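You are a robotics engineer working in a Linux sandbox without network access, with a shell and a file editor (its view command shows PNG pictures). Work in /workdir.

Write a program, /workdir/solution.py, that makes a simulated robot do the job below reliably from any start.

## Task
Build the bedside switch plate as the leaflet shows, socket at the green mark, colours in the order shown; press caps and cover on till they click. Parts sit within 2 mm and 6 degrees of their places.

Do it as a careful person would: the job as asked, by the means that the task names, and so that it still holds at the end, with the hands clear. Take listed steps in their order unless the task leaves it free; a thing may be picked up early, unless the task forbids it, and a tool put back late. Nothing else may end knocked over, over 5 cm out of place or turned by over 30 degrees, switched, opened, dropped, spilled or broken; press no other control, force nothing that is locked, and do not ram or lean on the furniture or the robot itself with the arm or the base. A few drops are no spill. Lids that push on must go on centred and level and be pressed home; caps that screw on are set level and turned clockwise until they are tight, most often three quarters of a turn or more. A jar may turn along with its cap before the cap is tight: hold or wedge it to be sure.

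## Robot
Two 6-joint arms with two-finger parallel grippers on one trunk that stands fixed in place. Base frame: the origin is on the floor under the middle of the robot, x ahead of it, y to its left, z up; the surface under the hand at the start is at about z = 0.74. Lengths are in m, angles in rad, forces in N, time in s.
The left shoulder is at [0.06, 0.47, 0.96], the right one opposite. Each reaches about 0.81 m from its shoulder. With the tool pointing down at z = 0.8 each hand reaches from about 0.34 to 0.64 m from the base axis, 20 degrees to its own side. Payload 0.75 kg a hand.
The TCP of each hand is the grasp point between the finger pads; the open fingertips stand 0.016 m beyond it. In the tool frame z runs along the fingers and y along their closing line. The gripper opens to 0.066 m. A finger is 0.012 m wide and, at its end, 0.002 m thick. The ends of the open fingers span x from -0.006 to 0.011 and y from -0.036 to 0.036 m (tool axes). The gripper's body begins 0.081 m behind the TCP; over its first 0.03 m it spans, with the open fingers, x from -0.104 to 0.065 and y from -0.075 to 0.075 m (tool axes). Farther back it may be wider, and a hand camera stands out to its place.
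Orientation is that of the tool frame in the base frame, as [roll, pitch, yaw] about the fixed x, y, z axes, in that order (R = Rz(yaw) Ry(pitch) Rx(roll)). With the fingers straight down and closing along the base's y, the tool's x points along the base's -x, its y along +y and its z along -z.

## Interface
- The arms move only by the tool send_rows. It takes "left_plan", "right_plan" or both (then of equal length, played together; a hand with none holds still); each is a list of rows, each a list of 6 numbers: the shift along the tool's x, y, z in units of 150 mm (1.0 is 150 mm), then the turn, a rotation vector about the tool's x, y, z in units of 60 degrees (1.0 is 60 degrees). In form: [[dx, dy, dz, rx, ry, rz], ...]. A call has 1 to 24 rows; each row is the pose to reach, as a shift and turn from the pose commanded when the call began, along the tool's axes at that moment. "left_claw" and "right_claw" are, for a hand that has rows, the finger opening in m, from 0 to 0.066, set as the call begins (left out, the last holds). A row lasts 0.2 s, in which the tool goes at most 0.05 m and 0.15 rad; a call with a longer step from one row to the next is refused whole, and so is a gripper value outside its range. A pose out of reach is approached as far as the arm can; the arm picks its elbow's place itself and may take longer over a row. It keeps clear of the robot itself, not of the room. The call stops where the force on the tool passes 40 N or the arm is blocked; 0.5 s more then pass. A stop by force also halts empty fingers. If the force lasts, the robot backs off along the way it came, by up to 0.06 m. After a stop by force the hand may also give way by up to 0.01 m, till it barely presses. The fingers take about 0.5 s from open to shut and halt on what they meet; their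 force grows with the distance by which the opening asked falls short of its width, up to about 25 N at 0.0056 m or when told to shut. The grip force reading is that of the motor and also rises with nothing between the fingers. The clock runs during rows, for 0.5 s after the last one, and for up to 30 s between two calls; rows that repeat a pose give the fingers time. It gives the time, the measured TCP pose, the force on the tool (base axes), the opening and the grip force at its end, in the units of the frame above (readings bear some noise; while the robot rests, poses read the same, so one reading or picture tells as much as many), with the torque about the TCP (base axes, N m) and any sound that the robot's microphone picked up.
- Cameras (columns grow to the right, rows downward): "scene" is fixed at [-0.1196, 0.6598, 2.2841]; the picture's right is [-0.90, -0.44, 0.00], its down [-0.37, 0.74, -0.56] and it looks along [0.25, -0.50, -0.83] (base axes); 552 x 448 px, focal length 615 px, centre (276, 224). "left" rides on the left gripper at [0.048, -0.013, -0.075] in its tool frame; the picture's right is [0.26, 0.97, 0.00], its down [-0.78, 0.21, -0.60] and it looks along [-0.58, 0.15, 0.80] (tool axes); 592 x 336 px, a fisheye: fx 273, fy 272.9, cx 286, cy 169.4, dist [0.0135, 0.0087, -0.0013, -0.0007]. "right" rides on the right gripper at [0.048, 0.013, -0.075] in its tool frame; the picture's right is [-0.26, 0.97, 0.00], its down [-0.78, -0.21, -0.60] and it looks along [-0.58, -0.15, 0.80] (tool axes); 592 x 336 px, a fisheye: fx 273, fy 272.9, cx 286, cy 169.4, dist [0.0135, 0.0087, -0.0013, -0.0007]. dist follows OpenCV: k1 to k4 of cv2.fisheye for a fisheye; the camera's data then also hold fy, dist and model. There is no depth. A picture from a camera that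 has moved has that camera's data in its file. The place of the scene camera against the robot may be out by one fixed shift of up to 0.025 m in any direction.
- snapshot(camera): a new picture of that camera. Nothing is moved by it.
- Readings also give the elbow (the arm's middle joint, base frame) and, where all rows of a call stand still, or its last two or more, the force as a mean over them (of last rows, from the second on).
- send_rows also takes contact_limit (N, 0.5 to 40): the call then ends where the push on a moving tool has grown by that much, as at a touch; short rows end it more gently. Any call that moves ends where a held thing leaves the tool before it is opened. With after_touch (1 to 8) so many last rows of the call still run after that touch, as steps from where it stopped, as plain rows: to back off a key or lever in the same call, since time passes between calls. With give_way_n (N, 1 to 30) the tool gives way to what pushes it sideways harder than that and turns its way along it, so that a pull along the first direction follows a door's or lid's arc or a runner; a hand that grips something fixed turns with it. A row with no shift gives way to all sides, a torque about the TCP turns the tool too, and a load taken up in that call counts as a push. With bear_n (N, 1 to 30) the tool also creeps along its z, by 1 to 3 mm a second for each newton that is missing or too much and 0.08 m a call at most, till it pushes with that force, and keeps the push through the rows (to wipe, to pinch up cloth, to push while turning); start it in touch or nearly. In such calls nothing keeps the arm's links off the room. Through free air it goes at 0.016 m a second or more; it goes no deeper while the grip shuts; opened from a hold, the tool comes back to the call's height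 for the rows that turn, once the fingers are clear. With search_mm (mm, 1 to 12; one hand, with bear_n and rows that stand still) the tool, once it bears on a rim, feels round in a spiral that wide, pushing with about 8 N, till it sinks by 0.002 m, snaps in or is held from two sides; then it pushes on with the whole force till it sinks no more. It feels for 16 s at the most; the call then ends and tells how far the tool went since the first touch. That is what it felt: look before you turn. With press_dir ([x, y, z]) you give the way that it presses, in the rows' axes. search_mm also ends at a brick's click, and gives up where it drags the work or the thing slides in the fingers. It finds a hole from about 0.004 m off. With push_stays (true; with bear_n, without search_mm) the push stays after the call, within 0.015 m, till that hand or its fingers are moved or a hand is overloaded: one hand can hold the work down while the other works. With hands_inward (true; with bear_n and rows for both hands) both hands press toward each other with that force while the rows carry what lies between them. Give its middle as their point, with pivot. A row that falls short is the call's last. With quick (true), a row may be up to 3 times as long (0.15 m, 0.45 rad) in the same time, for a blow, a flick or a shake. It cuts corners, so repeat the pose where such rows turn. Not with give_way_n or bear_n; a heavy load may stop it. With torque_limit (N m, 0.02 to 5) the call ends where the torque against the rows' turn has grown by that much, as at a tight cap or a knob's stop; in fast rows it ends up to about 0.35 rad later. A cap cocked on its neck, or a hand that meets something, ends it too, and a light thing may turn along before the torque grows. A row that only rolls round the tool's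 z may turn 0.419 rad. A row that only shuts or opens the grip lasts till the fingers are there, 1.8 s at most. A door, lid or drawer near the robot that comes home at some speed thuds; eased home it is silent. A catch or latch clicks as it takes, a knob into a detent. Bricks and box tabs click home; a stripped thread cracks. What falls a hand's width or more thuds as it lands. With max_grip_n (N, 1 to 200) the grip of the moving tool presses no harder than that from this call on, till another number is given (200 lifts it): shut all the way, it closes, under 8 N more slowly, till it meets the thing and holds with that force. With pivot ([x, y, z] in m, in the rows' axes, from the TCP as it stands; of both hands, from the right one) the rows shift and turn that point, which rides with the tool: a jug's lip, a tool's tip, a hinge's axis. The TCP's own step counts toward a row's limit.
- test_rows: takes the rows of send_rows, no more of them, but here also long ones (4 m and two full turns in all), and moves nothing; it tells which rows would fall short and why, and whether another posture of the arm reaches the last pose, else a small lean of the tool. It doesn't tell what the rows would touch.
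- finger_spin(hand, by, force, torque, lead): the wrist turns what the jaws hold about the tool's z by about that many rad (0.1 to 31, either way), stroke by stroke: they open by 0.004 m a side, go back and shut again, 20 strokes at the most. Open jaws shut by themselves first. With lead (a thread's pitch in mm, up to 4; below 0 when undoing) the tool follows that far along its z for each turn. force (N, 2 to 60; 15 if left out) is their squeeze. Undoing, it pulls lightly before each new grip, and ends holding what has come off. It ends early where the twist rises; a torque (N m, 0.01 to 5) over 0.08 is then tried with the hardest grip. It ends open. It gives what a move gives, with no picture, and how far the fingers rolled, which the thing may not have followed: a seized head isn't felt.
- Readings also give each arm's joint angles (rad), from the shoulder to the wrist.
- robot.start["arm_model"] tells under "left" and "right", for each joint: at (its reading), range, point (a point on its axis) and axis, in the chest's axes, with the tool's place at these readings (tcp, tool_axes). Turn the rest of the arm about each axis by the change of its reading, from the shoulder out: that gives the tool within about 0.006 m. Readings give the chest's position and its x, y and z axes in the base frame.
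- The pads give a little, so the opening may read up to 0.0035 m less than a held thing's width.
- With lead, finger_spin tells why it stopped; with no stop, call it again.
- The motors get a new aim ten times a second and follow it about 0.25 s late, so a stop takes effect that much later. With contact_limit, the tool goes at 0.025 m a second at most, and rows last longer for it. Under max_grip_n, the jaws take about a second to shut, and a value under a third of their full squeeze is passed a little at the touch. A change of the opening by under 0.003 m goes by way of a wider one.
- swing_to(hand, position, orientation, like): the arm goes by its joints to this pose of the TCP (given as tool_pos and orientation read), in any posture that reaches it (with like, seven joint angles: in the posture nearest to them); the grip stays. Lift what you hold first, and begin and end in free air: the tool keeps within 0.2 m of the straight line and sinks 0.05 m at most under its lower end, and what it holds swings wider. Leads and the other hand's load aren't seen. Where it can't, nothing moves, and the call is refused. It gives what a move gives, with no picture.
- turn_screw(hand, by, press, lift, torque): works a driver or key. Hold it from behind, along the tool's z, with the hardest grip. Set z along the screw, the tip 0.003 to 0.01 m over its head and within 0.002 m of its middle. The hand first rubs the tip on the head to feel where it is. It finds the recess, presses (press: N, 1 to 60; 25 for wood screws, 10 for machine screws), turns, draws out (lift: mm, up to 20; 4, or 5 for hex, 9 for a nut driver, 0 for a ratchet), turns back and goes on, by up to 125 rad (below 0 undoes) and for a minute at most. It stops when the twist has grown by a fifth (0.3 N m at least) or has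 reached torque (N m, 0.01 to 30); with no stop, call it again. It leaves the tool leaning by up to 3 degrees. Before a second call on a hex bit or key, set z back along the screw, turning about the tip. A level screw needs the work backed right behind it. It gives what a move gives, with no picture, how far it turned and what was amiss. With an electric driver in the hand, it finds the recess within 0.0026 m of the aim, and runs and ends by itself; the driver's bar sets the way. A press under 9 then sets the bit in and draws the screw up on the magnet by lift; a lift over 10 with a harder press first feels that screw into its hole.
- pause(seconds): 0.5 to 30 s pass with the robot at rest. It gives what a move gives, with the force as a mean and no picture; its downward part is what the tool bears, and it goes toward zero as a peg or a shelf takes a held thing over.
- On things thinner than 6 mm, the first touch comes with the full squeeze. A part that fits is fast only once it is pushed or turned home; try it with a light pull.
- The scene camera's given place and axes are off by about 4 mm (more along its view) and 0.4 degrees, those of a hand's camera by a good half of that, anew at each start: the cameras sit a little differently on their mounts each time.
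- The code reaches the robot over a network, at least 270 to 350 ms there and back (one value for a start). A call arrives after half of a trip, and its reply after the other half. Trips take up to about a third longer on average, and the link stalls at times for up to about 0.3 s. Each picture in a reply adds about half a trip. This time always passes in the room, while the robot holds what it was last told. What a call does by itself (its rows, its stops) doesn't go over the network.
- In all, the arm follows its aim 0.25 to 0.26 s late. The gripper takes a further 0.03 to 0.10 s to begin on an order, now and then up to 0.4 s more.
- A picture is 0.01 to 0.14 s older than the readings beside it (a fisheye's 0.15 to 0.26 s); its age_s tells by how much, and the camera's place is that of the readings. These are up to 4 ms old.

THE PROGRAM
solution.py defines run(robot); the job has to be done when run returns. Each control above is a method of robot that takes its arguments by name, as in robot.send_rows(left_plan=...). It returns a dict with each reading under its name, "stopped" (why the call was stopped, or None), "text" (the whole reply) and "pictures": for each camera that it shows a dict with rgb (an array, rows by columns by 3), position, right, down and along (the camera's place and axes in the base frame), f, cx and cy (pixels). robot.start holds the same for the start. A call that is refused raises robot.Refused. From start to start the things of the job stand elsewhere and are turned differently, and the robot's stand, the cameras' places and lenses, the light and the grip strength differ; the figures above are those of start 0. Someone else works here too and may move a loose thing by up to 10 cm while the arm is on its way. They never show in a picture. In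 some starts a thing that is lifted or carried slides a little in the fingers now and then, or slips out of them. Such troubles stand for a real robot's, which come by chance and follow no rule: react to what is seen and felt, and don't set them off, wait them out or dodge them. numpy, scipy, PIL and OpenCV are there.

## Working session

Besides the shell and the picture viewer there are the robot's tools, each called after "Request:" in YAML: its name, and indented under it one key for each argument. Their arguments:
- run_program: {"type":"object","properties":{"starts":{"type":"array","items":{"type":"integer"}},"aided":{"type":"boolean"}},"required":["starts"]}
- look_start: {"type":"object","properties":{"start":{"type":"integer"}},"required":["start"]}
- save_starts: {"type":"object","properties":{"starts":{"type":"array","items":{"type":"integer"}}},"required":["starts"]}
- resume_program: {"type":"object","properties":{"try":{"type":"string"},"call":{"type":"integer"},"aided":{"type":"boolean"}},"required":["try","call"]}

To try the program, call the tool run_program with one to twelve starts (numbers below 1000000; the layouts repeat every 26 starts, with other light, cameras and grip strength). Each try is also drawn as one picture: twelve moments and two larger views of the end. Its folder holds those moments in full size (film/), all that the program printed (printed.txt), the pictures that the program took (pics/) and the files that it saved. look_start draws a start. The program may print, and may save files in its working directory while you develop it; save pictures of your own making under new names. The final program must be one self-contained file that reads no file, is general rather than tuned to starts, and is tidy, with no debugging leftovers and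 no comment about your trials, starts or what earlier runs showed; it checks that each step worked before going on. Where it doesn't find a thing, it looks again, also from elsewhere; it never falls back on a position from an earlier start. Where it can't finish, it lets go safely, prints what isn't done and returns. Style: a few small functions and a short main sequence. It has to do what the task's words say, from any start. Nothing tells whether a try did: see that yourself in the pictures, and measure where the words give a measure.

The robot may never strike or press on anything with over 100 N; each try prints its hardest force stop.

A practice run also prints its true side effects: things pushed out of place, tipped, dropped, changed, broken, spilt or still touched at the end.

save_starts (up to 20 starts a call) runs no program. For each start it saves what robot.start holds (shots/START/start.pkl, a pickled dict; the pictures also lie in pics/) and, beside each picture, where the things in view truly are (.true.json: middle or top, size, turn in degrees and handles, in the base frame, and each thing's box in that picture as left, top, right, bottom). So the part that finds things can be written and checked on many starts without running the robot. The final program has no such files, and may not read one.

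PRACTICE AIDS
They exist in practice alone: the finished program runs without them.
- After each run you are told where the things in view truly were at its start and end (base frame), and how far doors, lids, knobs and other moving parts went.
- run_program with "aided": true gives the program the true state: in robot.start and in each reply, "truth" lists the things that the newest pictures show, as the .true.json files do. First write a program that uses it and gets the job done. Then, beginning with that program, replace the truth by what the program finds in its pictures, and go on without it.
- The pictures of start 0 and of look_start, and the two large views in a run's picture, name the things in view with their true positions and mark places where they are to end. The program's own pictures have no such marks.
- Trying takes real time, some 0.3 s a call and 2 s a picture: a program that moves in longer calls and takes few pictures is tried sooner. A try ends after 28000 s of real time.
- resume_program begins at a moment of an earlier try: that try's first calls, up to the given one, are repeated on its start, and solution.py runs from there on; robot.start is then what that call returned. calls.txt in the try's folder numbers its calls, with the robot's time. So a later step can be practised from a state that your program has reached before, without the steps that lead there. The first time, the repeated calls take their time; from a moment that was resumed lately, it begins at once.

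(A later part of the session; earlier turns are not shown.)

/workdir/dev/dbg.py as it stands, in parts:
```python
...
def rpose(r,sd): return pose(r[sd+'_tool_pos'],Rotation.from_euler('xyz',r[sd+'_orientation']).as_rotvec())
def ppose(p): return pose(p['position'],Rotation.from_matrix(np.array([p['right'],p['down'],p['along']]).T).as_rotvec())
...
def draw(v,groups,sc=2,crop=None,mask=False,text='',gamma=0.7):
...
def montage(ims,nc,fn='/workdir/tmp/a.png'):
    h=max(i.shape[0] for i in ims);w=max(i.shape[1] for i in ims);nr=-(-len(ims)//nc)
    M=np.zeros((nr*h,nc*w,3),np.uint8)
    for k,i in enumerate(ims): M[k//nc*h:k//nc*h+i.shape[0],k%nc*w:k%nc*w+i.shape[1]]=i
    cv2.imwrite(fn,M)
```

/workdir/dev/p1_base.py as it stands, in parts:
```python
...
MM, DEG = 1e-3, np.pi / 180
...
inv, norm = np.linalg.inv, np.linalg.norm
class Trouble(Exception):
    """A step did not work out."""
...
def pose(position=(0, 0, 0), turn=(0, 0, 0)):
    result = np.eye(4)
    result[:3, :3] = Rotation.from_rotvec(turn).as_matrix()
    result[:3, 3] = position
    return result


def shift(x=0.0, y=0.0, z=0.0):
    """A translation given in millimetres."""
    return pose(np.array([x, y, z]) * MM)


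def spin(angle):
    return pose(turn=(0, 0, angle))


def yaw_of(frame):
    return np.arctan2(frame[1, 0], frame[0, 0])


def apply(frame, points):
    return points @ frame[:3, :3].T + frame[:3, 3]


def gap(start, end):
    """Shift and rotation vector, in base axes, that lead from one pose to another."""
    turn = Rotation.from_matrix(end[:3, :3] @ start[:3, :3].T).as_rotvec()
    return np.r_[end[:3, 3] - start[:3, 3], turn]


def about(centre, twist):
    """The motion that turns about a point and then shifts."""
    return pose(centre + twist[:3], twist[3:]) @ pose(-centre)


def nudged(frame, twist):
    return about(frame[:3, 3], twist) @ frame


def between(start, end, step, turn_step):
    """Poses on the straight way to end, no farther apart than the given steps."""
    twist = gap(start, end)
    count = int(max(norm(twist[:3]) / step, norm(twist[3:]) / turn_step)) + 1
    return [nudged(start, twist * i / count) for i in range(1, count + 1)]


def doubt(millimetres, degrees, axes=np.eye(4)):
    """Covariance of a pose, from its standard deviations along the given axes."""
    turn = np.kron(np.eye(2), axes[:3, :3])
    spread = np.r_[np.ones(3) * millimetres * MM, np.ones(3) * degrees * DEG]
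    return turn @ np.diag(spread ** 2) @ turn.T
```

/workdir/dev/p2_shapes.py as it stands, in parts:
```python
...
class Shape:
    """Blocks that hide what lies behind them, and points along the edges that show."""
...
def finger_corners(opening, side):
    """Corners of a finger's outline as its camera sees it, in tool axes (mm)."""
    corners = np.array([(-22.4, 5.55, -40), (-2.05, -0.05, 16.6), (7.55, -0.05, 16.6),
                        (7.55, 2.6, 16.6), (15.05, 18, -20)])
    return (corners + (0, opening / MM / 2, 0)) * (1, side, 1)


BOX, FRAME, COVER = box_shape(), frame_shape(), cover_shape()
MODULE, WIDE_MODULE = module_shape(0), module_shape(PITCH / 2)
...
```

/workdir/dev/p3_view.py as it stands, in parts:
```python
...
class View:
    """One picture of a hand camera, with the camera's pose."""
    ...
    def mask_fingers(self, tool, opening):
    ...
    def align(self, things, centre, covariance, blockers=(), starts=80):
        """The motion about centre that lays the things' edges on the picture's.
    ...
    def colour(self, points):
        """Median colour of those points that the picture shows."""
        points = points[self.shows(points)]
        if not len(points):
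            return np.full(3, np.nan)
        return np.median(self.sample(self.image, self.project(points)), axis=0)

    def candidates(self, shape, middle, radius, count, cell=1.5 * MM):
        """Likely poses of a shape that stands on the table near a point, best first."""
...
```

View /workdir/tmp/a.png

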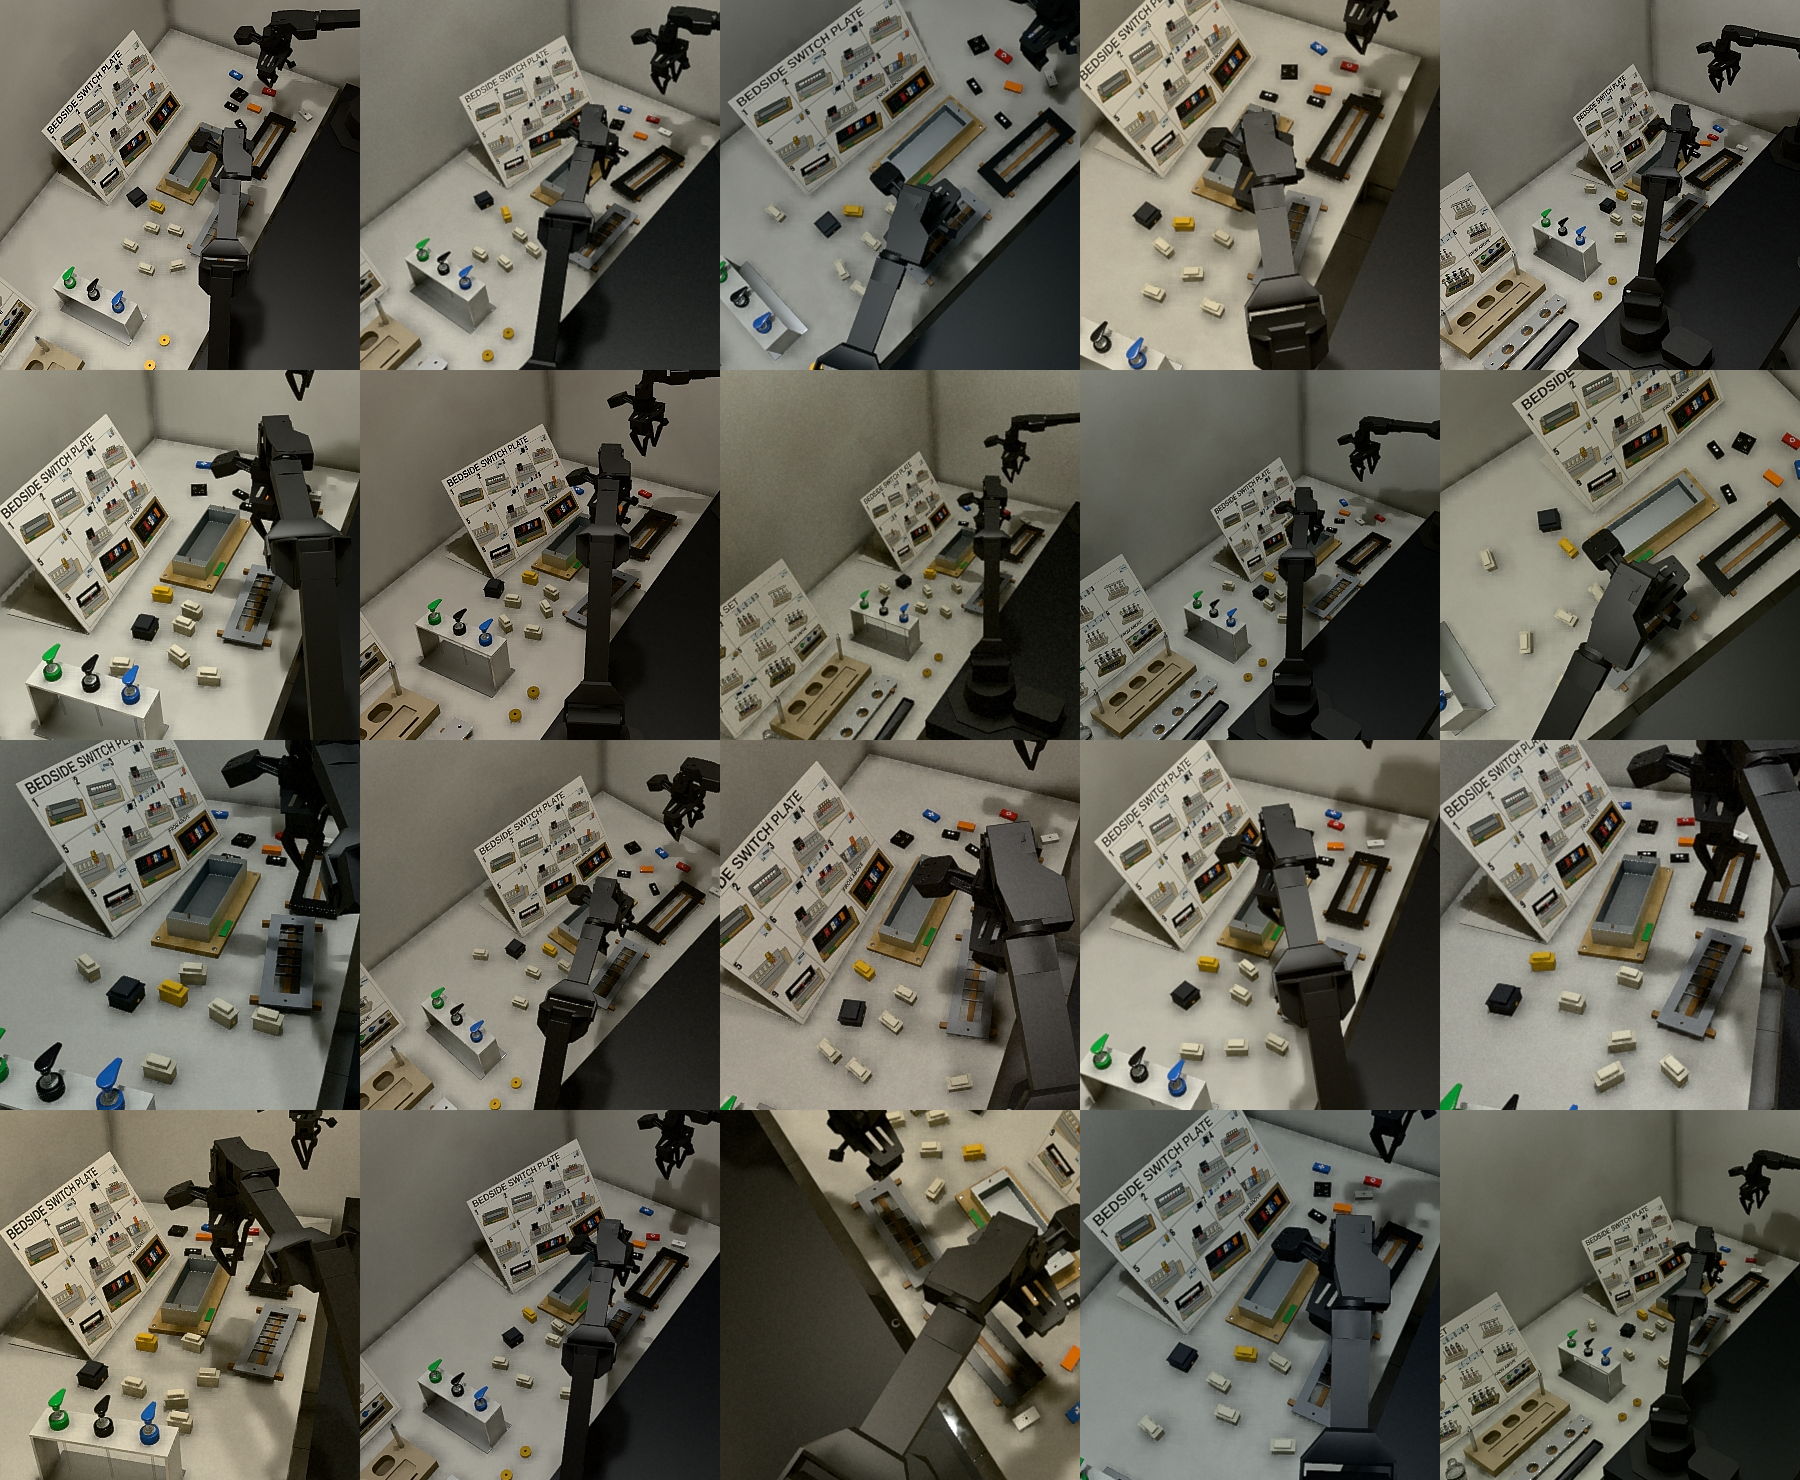

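```bash
cd /workdir && cat > dev/p4_arm.py <<'E'

# ---------------------------------------------------------------- the arms

JOINTS = [0, 1, 3, 4, 5, 6]                      # the third reading is no joint
STIFFNESS = np.array([80, 80, 80, 10, 10, 10])   # N m for each rad of lag
TIPS = shift(2.7, 0, 16.6)                       # between the fingertips, from the TCP


def grip(x, y, z, yaw=0.0, lean=0.0):
    """The tool's pose with its fingertips at a point (mm), coming from above."""
    return shift(x, y, z) @ spin(yaw) @ pose(turn=(np.pi, 0, 0)) @ pose(turn=(0, -lean, 0)) @ inv(TIPS)


class Chain:
    """An arm's kinematics."""

    def __init__(self, model, chest):
        self.zero, self.limits, pivots, axes = (np.array(model[key])[JOINTS]
                                                for key in ("at", "range", "point", "axis"))
        self.pivots, self.axes = pivots + chest, axes / norm(axes, axis=1, keepdims=True)
        self.home = placed(np.add(model["tcp"], chest), model["tool_axes"])

    def forward(self, joints):
        """The tool's pose and its Jacobian."""
        link, pivots, axes = np.eye(4), [], []
        turns = Rotation.from_rotvec(self.axes * (joints - self.zero)[:, None]).as_matrix()
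        for pivot, axis, turn in zip(self.pivots, self.axes, turns):
            pivots.append(apply(link, pivot))
            axes.append(link[:3, :3] @ axis)
            link[:3, 3], link[:3, :3] = apply(link, pivot - turn @ pivot), link[:3, :3] @ turn
        tool = link @ self.home
        return tool, np.hstack([np.cross(axes, tool[:3, 3] - pivots), axes]).T

    def solve(self, target, joints, bend=0.15):
        """Joint angles near the given ones for a pose, the elbow bent at least so much."""
        for _ in range(25):
            tool, jacobian = self.forward(joints)
            step = np.linalg.lstsq(jacobian, gap(tool, target), rcond=None)[0]
            joints = joints + step / max(1, 2 * np.abs(step).max())
            joints[2] = max(joints[2], 0.1)
            if norm(step) < 1e-4:
                inside = np.abs(joints - self.limits.mean(1)) < np.ptp(self.limits, axis=1) / 2 - 0.05
                return joints if inside.all() and joints[2] > bend else None
        return None


class Arm:
    """An arm that makes up for its joints' friction and for the errors of its readings."""

    def __init__(self, robot, side):
        self.robot, self.side = robot, side
        self.chain = Chain(robot.start["arm_model"][side], robot.start["chest position"])
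        self.error = np.zeros(9)                 # of the six joints and of the shoulder's place
        self.spread = np.diag([0.03, 0.015, 0.015, 0.04, 0.04, 0.03, 0.006, 0.006, 0.006]) ** 2
        self.lead = np.array([[-2.5, -38, -13, -3, -4, -4], [2.5, -2, 2, 3, 4, 4]]) / 1000
        self.mounts, self.mount, self.aim = [], None, None
        self.read(robot.start)

    def read(self, reply):
        self.reply, self.opening = reply, reply[f"{self.side}_opening"]
        turn = Rotation.from_euler("xyz", reply[f"{self.side}_orientation"])
        self.reading = pose(reply[f"{self.side}_tool_pos"], turn.as_rotvec())
        coarse = np.array(reply[f"{self.side}_joint angles"])[JOINTS]
        exact = self.chain.solve(self.reading, coarse)
        self.joints = coarse if exact is None else exact

    @property
    def tool(self):
        return pose(self.error[6:]) @ self.chain.forward(self.joints + self.error[:6])[0]

    def joints_for(self, target, near, bend=0.15):
        joints = self.chain.solve(pose(-self.error[6:]) @ target, near + self.error[:6], bend)
        return None if joints is None else joints - self.error[:6]

    def anchor(self):
        """Make the commanded pose a known one; for free air only."""
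        self.aim = self.chain.forward(self.joints + self.lead.mean(0))[0]
        self.read(self.robot.swing_to(
            hand=self.side, position=self.aim[:3, 3].tolist(), like=list(self.reply[f"{self.side}_joint angles"]),
            orientation=Rotation.from_matrix(self.aim[:3, :3]).as_euler("xyz").tolist()))

    def send(self, aims, opening=None):
        """Command these poses in turn; raises Trouble where the robot stops short."""
        ways = zip([self.aim] + aims, aims)
        aims = [aim for start, end in ways for aim in between(start, end, 0.048, 0.145)]
        for first in range(0, len(aims), 24):
            batch = aims[first:first + 24]
            rows = [gap(np.eye(4), inv(self.aim) @ aim) / np.repeat([0.15, 60 * DEG], 3) for aim in batch]
            order = {f"{self.side}_plan": np.array(rows).tolist()}
            if opening is not None and not first:
                order[f"{self.side}_claw"] = opening
            self.read(self.robot.send_rows(**order))
            self.aim = batch[-1]
            if self.reply["stopped"]:
                self.aim = self.reading
                raise Trouble(f"the {self.side} arm stopped: {self.reply['stopped']}")

    def fingers(self, millimetres):
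        self.send([self.aim] * 3, millimetres * MM)

    def move(self, *targets, step=0.03, opening=None, free=True):
        """Go straight through the poses, each joint led by what its friction takes."""
        joints, aims, sense = self.joints, [], np.zeros(6)
        ways = zip((self.tool,) + targets, targets)
        way = [at for start, end in ways for at in between(start, end, step, 4 * step)]
        last = gap(way[-1], ([self.tool] + way)[-2])
        if norm(last[:3]) > 0.006:
            way[-1:] = [nudged(way[-1], last * rest) for rest in (0.4, 0.1, 0)]
        for target in way:
            ahead = self.joints_for(target, joints)
            if ahead is None:
                raise Trouble(f"out of the {self.side} arm's reach")
            sense = np.clip(sense + (ahead - joints) / 0.001, -1, 1)
            joints = ahead
            lead = self.lead.mean(0) + sense * (self.lead[1] - self.lead[0]) / 2
            aims.append(self.chain.forward(joints + lead)[0])
        self.send(aims + aims[-1:], None if opening is None else opening * MM)
        if free:
            self.lead += [sense == -1, sense == 1] * np.clip(0.6 * (joints - self.joints), -0.008, 0.008)

    def settle(self, target, within=0.5, tries=5):
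        """Move until the tool is within so many mm of a pose, sideways."""
        for _ in range(tries):
            miss = gap(self.tool, target)
            if norm(miss * (1, 1, 0.25, 0.03, 0.03, 0.08)) < within * MM:
                break
            self.move(target)

    def press(self, newtons, rows=8):
        """From a light touch, bear straight down with about that force and let off again."""
        jacobian = self.chain.forward(self.joints + self.error[:6])[1]
        rest, push = self.joints + self.lead.mean(0), jacobian[2] * -newtons / STIFFNESS
        self.send([self.chain.forward(rest + push * share)[0] for share in np.linspace(0, 1, rows + 1)[1:]])
        heard = self.reply["text"]
        self.send([self.chain.forward(self.joints + self.lead.mean(0) + push * share)[0] for share in (0.6, 0.3, 0)])
        return heard

    def look(self, landmarks=(), held=None, blockers=()):
        """A new view; the landmarks in it correct the arm's idea of where it is."""
        picture = self.robot.snapshot(camera=self.side)["pictures"][self.side]
        told = inv(self.reading) @ placed(picture["position"], [picture[key] for key in ("right", "down", "along")])
        view = View(picture, told)
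        if self.opening > 0.035 and len(self.mounts) < 12:
            fingers, match = view.fit(fingers_shape(self.opening), np.eye(4),
                                      doubt((1.2, 1.2, 3), 0.15, told), centre=told[:3, 3])
            if match > 0.6:
                self.mounts.append(gap(told, inv(fingers) @ told))
        self.mount = nudged(told, np.median(self.mounts or [np.zeros(6)], axis=0))
        view.camera = self.tool @ self.mount
        view.mask_fingers(self.tool, self.opening)
        if landmarks:
            self.calibrate(view, landmarks, blockers)
        return view

    def calibrate(self, view, landmarks, blockers=()):
        """One step of a Kalman filter on the errors of the readings."""
        self.spread += np.diag(np.repeat([0.001, 0.002, 0.0004], 3)) ** 2
        effect = np.hstack([self.chain.forward(self.joints + self.error[:6])[1], np.eye(6, 3)])
        expected = effect @ self.spread @ effect.T
        twist, match, information = view.align(landmarks, self.tool[:3, 3], expected, blockers)
        if match > 0.45:
            link = self.spread @ effect.T
            self.error -= link @ np.linalg.solve(expected, twist)
            self.spread -= link @ inv(expected + 20 * inv(information + np.eye(6)) + doubt(0.3, 0.1)) @ link.T
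            view.camera = self.tool @ self.mount
        return match

E
python3 - <<'E'
import re
s=open('/workdir/dev/p1_base.py').read()
s=s.replace('''def shift(x=0.0''','''def placed(position, axes):
    return pose(position, Rotation.from_matrix(np.transpose(axes)).as_rotvec())


def shift(x=0.0''')
open('/workdir/dev/p1_base.py','w').write(s)
s=open('/workdir/dev/p2_shapes.py').read()
s=s.replace('''BOX, FRAME, COVER =''','''def fingers_shape(opening):
    fingers = [finger_corners(opening, side) for side in (-1, 1)]
    return Shape([], [corners[i:i + 2] for corners in fingers for i in (0, 1, 3)], 1.0)


BOX, FRAME, COVER =''')
open('/workdir/dev/p2_shapes.py','w').write(s)
E
cat > dev/rec.py <<'E'

# ---- dev only: recorder
import pickle, traceback, time, os
U=np.r_[[1e3]*3,[57.3]*3]
def fmt(v,n=1): return '['+' '.join(f'{a:.{n}f}' for a in np.ravel(v))+']'
LOGL=[]
def log(*a):
    LOGL.append(f'{len(REC.calls):4d} '+' '.join(str(x) for x in a))
class Rec:
    def __init__(s,robot):
        s.robot=robot; s.start=robot.start; s.Refused=robot.Refused; s.calls=[]
    def __getattr__(s,name):
        def call(**kw):
            r=getattr(s.robot,name)(**kw)
            d=dict(r); d['pictures']={c:{k:v for k,v in p.items() if k!='rgb'} for c,p in (r.get('pictures') or {}).items()}
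            s.calls.append((name,kw,d))
            ex=[l for l in r['text'].split('\n') if l.strip() and not l.startswith(('left_','right_','chest','t:'))]
            if name!='snapshot' and ex: log('TEXT',ex)
            return r
        return call
    def dump(s):
        pickle.dump((s.start,s.calls),open('log.pkl','wb')); open('dev.txt','w').write('\n'.join(LOGL)+'\n')
def recorded(main):
    def run(robot):
        global REC
        REC=Rec(robot)
        try: main(REC)
        except Exception: print(traceback.format_exc()[-900:])
        if not getattr(robot,'offline',False): REC.dump()
    return run
E
cat > dev/build.sh <<'E'
#!/bin/bash
# build.sh final | build.sh NAME (dev main dev/NAME.py)
cd /workdir
cat dev/p[1-9]_*.py > tmp/all.py
if [ "$1" = final ]; then cp tmp/all.py solution.py; else cat tmp/all.py dev/rec.py dev/hooks.py dev/$1.py > solution.py; echo "run=recorded(run)" >> solution.py; fi
python3 -m py_compile solution.py && wc -l solution.py
E
chmod +x dev/build.sh
cat > tmp/t2.py <<'E'
import sys,time,pickle,json,glob
exec(''.join(open(f).read() for f in sorted(glob.glob('dev/p[1-4]_*.py'))))
exec(open('dev/dbg.py').read())
ims=[]
for st in (0,26,52):
  L=pickle.load(open(f'runs/005_start{st}/views.pkl','rb'))
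  for l in L[8:10]:
    r=l[3];sd=l[0];T=rpose(r,sd);v=View(l[4],ppose(l[4]));v.mask_fingers(T,r[sd+'_opening'])
    print(T[:3,3],r[sd+'_orientation'])
    t=time.time();C=v.candidates(BOX,(.48,-.19),.25,4,3*MM);print(time.time()-t)
    F=[v.fit(BOX,c,doubt(10,3),starts=200) for c in C];print(time.time()-t)
    for c,(f,m) in zip(C,F): print(fmt(gap(np.eye(4),c)*U),fmt(gap(c,f)*U),m)
    ims.append(draw(v,[([(BOX,c)],) for c in (C[0],F[0][0])],1.3))
montage(ims,2)
E
OMP_NUM_THREADS=1 python3 tmp/t2.py; head -5 runs/007_start0/calls.txt; cat runs/007_start0/printed.txt | tail -5
```

```text
[ 0.42 -0.18  0.97] [-3.133, -0.178, -3.138]
0.1997661590576172
0.3030226230621338
[473.0 -188.0 740.0 -0.0 -0.0 -93.0] [1.4 -0.9 -3.6 1.5 2.6 1.3] 0.6627305790193337
[623.0 -314.0 740.0 -0.0 -0.0 -96.0] [16.9 -14.5 6.8 -3.6 -1.5 -1.4] 0.3515051335930743
[629.0 -230.0 740.0 -0.0 -0.0 -93.0] [-0.9 1.1 24.0 1.9 1.3 -0.4] 0.3534204040344448
[320.0 -305.0 740.0 -0.0 -0.0 -96.0] [-5.1 4.7 6.0 0.7 4.1 2.3] 0.4257821038087298
[ 0.34 -0.06  0.86] [-3.133, -0.005, -3.138]
0.19329166412353516
0.32251548767089844
[305.0 -269.0 740.0 -0.0 -0.0 -96.0] [-1.8 -6.2 -6.3 0.9 4.7 1.5] 0.35013446002427395
[308.0 -248.0 740.0 -0.0 -0.0 -96.0] [-1.1 18.8 -6.2 2.7 4.3 2.5] 0.2977341775527746
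[662.0 -104.0 740.0 -0.0 -0.0 -117.0] [0.3 -16.0 -4.2 0.4 0.1 1.3] 0.36966442640711294
[314.0 -212.0 740.0 -0.0 -0.0 -99.0] [-3.7 -13.2 -8.6 -3.7 1.7 4.6] 0.25418526593080054
[ 0.42 -0.18  0.97] [-3.133, -0.176, 3.142]
0.1937096118927002
0.3110063076019287
[476.0 -188.0 740.0 -0.0 -0.0 -93.0] [-1.2 -0.2 2.7 1.7 2.5 1.4] 0.6759414648013996
[395.0 -311.0 740.0 -0.0 -0.0 -93.0] [-2.1 -5.6 -5.3 2.3 3.5 -0.6] 0.3436207790859844
[641.0 -164.0 740.0 -0.0 -0.0 -108.0] [5.0 -5.6 -9.1 -2.1 4.4 -4.7] 0.3264208285588697
[398.0 -293.0 740.0 0.0 0.0 -90.0] [-4.5 -14.3 -5.1 1.7 3.5 -3.6] 0.3295124441001943
[ 0.34 -0.06  0.87] [-3.135, -0.005, -3.138]
0.19180774688720703
0.3062167167663574
[305.0 -293.0 740.0 -0.0 -0.0 -96.0] [-2.6 1.4 -2.6 2.5 5.1 2.4] 0.3823750842281339
[674.0 -110.0 740.0 -0.0 -0.0 -117.0] [-11.3 2.0 1.5 1.0 4.4 -0.1] 0.3962813060700812
[683.0 -95.0 740.0 -0.0 -0.0 -117.0] [-6.0 20.1 2.3 3.1 3.0 3.3] 0.3791075376561513
[578.0 -83.0 740.0 -0.0 -0.0 -96.0] [-8.5 -5.7 10.2 1.6 1.2 4.2] 0.348312230494722
[ 0.42 -0.18  0.97] [-3.136, -0.178, 3.14]
0.19475340843200684
0.29585766792297363
[473.0 -188.0 740.0 -0.0 -0.0 -93.0] [3.2 -6.9 -13.1 1.5 3.7 1.4] 0.5392272944154003
[629.0 -251.0 740.0 -0.0 -0.0 -93.0] [-2.6 -12.4 25.3 0.8 0.6 -1.2] 0.29134859001436986
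[626.0 -314.0 740.0 -0.0 -0.0 -93.0] [29.5 22.4 -24.6 0.8 0.8 -1.2] 0.3201317562987922
[320.0 -308.0 740.0 -0.0 -0.0 -96.0] [-4.1 -3.4 18.4 3.9 3.5 2.1] 0.38240002278093715
[ 0.34 -0.06  0.87] [-3.14, -0.009, 3.14]
0.1882307529449463
0.2983670234680176
[305.0 -293.0 740.0 -0.0 -0.0 -96.0] [-0.5 18.4 -6.2 2.4 5.8 2.4] 0.3198139683208635
[308.0 -272.0 740.0 -0.0 -0.0 -96.0] [-6.7 0.2 1.5 0.9 6.1 1.6] 0.3250005533473071
[665.0 -107.0 740.0 -0.0 -0.0 -117.0] [2.8 -17.0 -5.1 0.7 -0.4 2.6] 0.3440783622545044
[383.0 -284.0 740.0 -0.0 -0.0 -93.0] [-6.6 -14.1 3.1 -0.8 3.6 -2.0] 0.41751738402437805
1 2.0 s swing_to
2 4.5 s send_rows
3 5.7 s send_rows
4 6.9 s send_rows
5 8.1 s send_rows
 None [0.396, -0.3515, 0.9754] 2.0
None ['t: 158.0', 'right hand out of reach, approached as far as the arm can: row 6 (row 6: the arm is stretched; short by 0.017 m and 0.0 rad)', "right joints allow a turn about the tool's z of: [4.363, -1.571]"]
```

View /workdir/tmp/a.png

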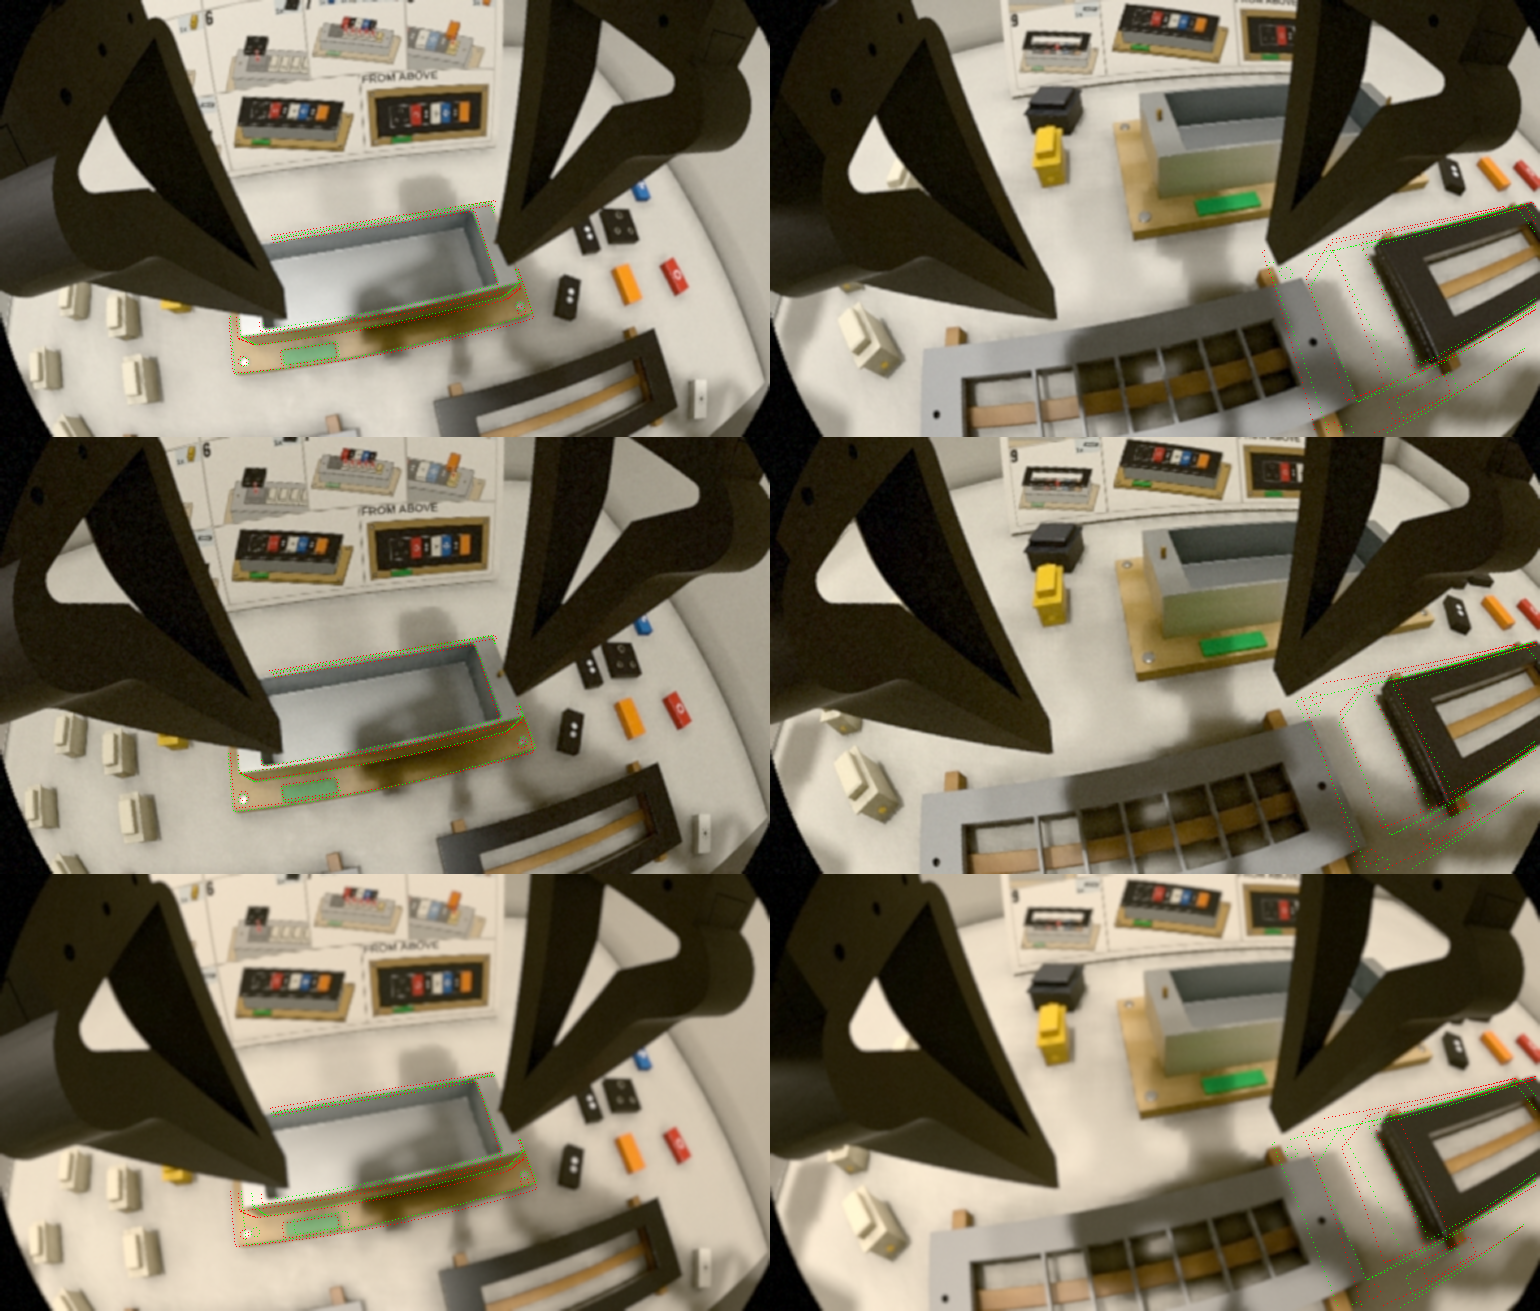

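```bash
cd /workdir && python3 - <<'E'
s=open('dev/p4_arm.py').read()
a=s.index('    def calibrate(self')
s=s[:a]+'''    def calibrate(self, view, landmarks, blockers=(), seen=None):
        """One step of a Kalman filter on the errors of the readings.

        With seen, the first landmark is taken to appear at that pose.
        """
        self.spread += np.diag(np.repeat([0.001, 0.002, 0.0004], 3)) ** 2
        effect = np.hstack([self.chain.forward(self.joints + self.error[:6])[1], np.eye(6, 3)])
        link, tool = self.spread @ effect.T, self.tool
        if seen is None:
            twist, match, information = view.align(landmarks, tool[:3, 3], effect @ link, blockers)
            noise = 20 * inv(information + np.eye(6)) + doubt(0.3, 0.1)
        else:
            twist, match, noise = -gap(tool, landmarks[0][1] @ inv(seen) @ tool), 1, doubt(5, 1.5)
        if match > 0.45:
            self.error -= link @ np.linalg.solve(effect @ link, twist)
            self.spread -= link @ inv(effect @ link + noise) @ link.T
            view.camera = self.tool @ self.mount
        return match

'''
s=s.replace('np.diag([0.03, 0.015, 0.015, 0.04, 0.04, 0.03, 0.006, 0.006, 0.006])','np.diag([0.04, 0.015, 0.015, 0.04, 0.04, 0.03, 0.02, 0.01, 0.006])')
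open('dev/p4_arm.py','w').write(s)
E
cat > dev/hooks.py <<'E'
def _wrap(cls,name,fn):
    orig=getattr(cls,name)
    setattr(cls,name,lambda s,*a,**k: fn(orig,s,*a,**k))
def _cal(o,s,view,lm,*a,**k):
    t=s.tool; m=o(s,view,lm,*a,**k); log('cal',s.side,'%.2f'%m,fmt(gap(t,s.tool)*U),fmt(s.error*1e3,0)); return m
_wrap(Arm,'calibrate',_cal)
def _move(o,s,*t,**k):
    r=o(s,*t,**k); log('move',s.side[0],fmt(t[-1][:3,3]*1e3),'miss',fmt(gap(t[-1],s.tool)*U),'F',fmt(s.reply[s.side+'_contact_force'],0),'o%.1f'%(s.opening*1e3)); return r
_wrap(Arm,'move',_move)
VIEWS=[]
def _look(o,s,*a,**k):
    v=o(s,*a,**k); v.n=len(REC.calls); v.side=s.side
    if getattr(REC.robot,'offline',False): VIEWS.append(v)
    return v
_wrap(Arm,'look',_look)
def _align(o,s,things,centre,cov,blockers=(),*a,**k):
    r=o(s,things,centre,cov,blockers,*a,**k); M=about(centre,r[0])
    s.__dict__.setdefault('fits',[]).append(([(sh,M@f) for sh,f in things],list(blockers),s.camera,r[1],r[0])); return r
_wrap(View,'align',_align)
E
cat > dev/m1.py <<'E'
def find_box(arm,stations):
    for station in stations:
        arm.move(station,step=0.04)
        view=arm.look()
        for guess in view.candidates(BOX,(0.48,-0.19),0.25,3,3*MM):
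            seen,match=view.fit(BOX,guess,doubt(10,3),starts=200)
            c=view.colour(apply(seen,GREEN_MARK.mean(1)[None]*MM))
            log('box',match,c,fmt(gap(np.eye(4),seen)*U))
            if match>0.42 and c[1]>1.1*max(c[0],c[2]): return view,seen
    raise Trouble('no box')
def run(robot):
    L,R=Arm(robot,'left'),Arm(robot,'right')
    L.anchor();R.anchor()
    L.move(grip(300,130,960,np.pi),step=0.04)
    view,seen=find_box(R,[grip(445,-190,960,np.pi),grip(420,-160,990,np.pi)])
    level=about(R.tool[:3,3]+(0,0,.2),np.r_[0,0,0,np.cross(seen[:3,2],(0,0,1))])@seen
    box=pose((*level[:2,3],TABLE_Z),(0,0,yaw_of(level)))
    print('box',fmt(gap(np.eye(4),box)*U))
    marks=[(BOX,box)]
    R.calibrate(view,marks,seen=seen);R.calibrate(view,marks)
    for st in (box@grip(0,-60,120,-np.pi/2),box@grip(90,0,110,0)):
        R.move(st,step=0.04);R.look(marks)
    for x in (560,470,380,290):
        R.move(grip(x,-460,920,np.pi),step=0.04);R.look(marks)
    view,seen=find_box(L,[grip(400,-30,970,np.pi,15*DEG),grip(380,-50,990,np.pi,20*DEG)])
    L.calibrate(view,marks,seen=seen);L.calibrate(view,marks)
    for st in (grip(400,10,860,110*DEG),grip(320,80,930,np.pi),grip(410,80,930,np.pi),grip(480,80,930,np.pi,10*DEG),grip(530,80,930,np.pi,20*DEG)):
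        L.move(st,step=0.04);L.look(marks)
E
dev/build.sh m1
```

```text
592 solution.py
```

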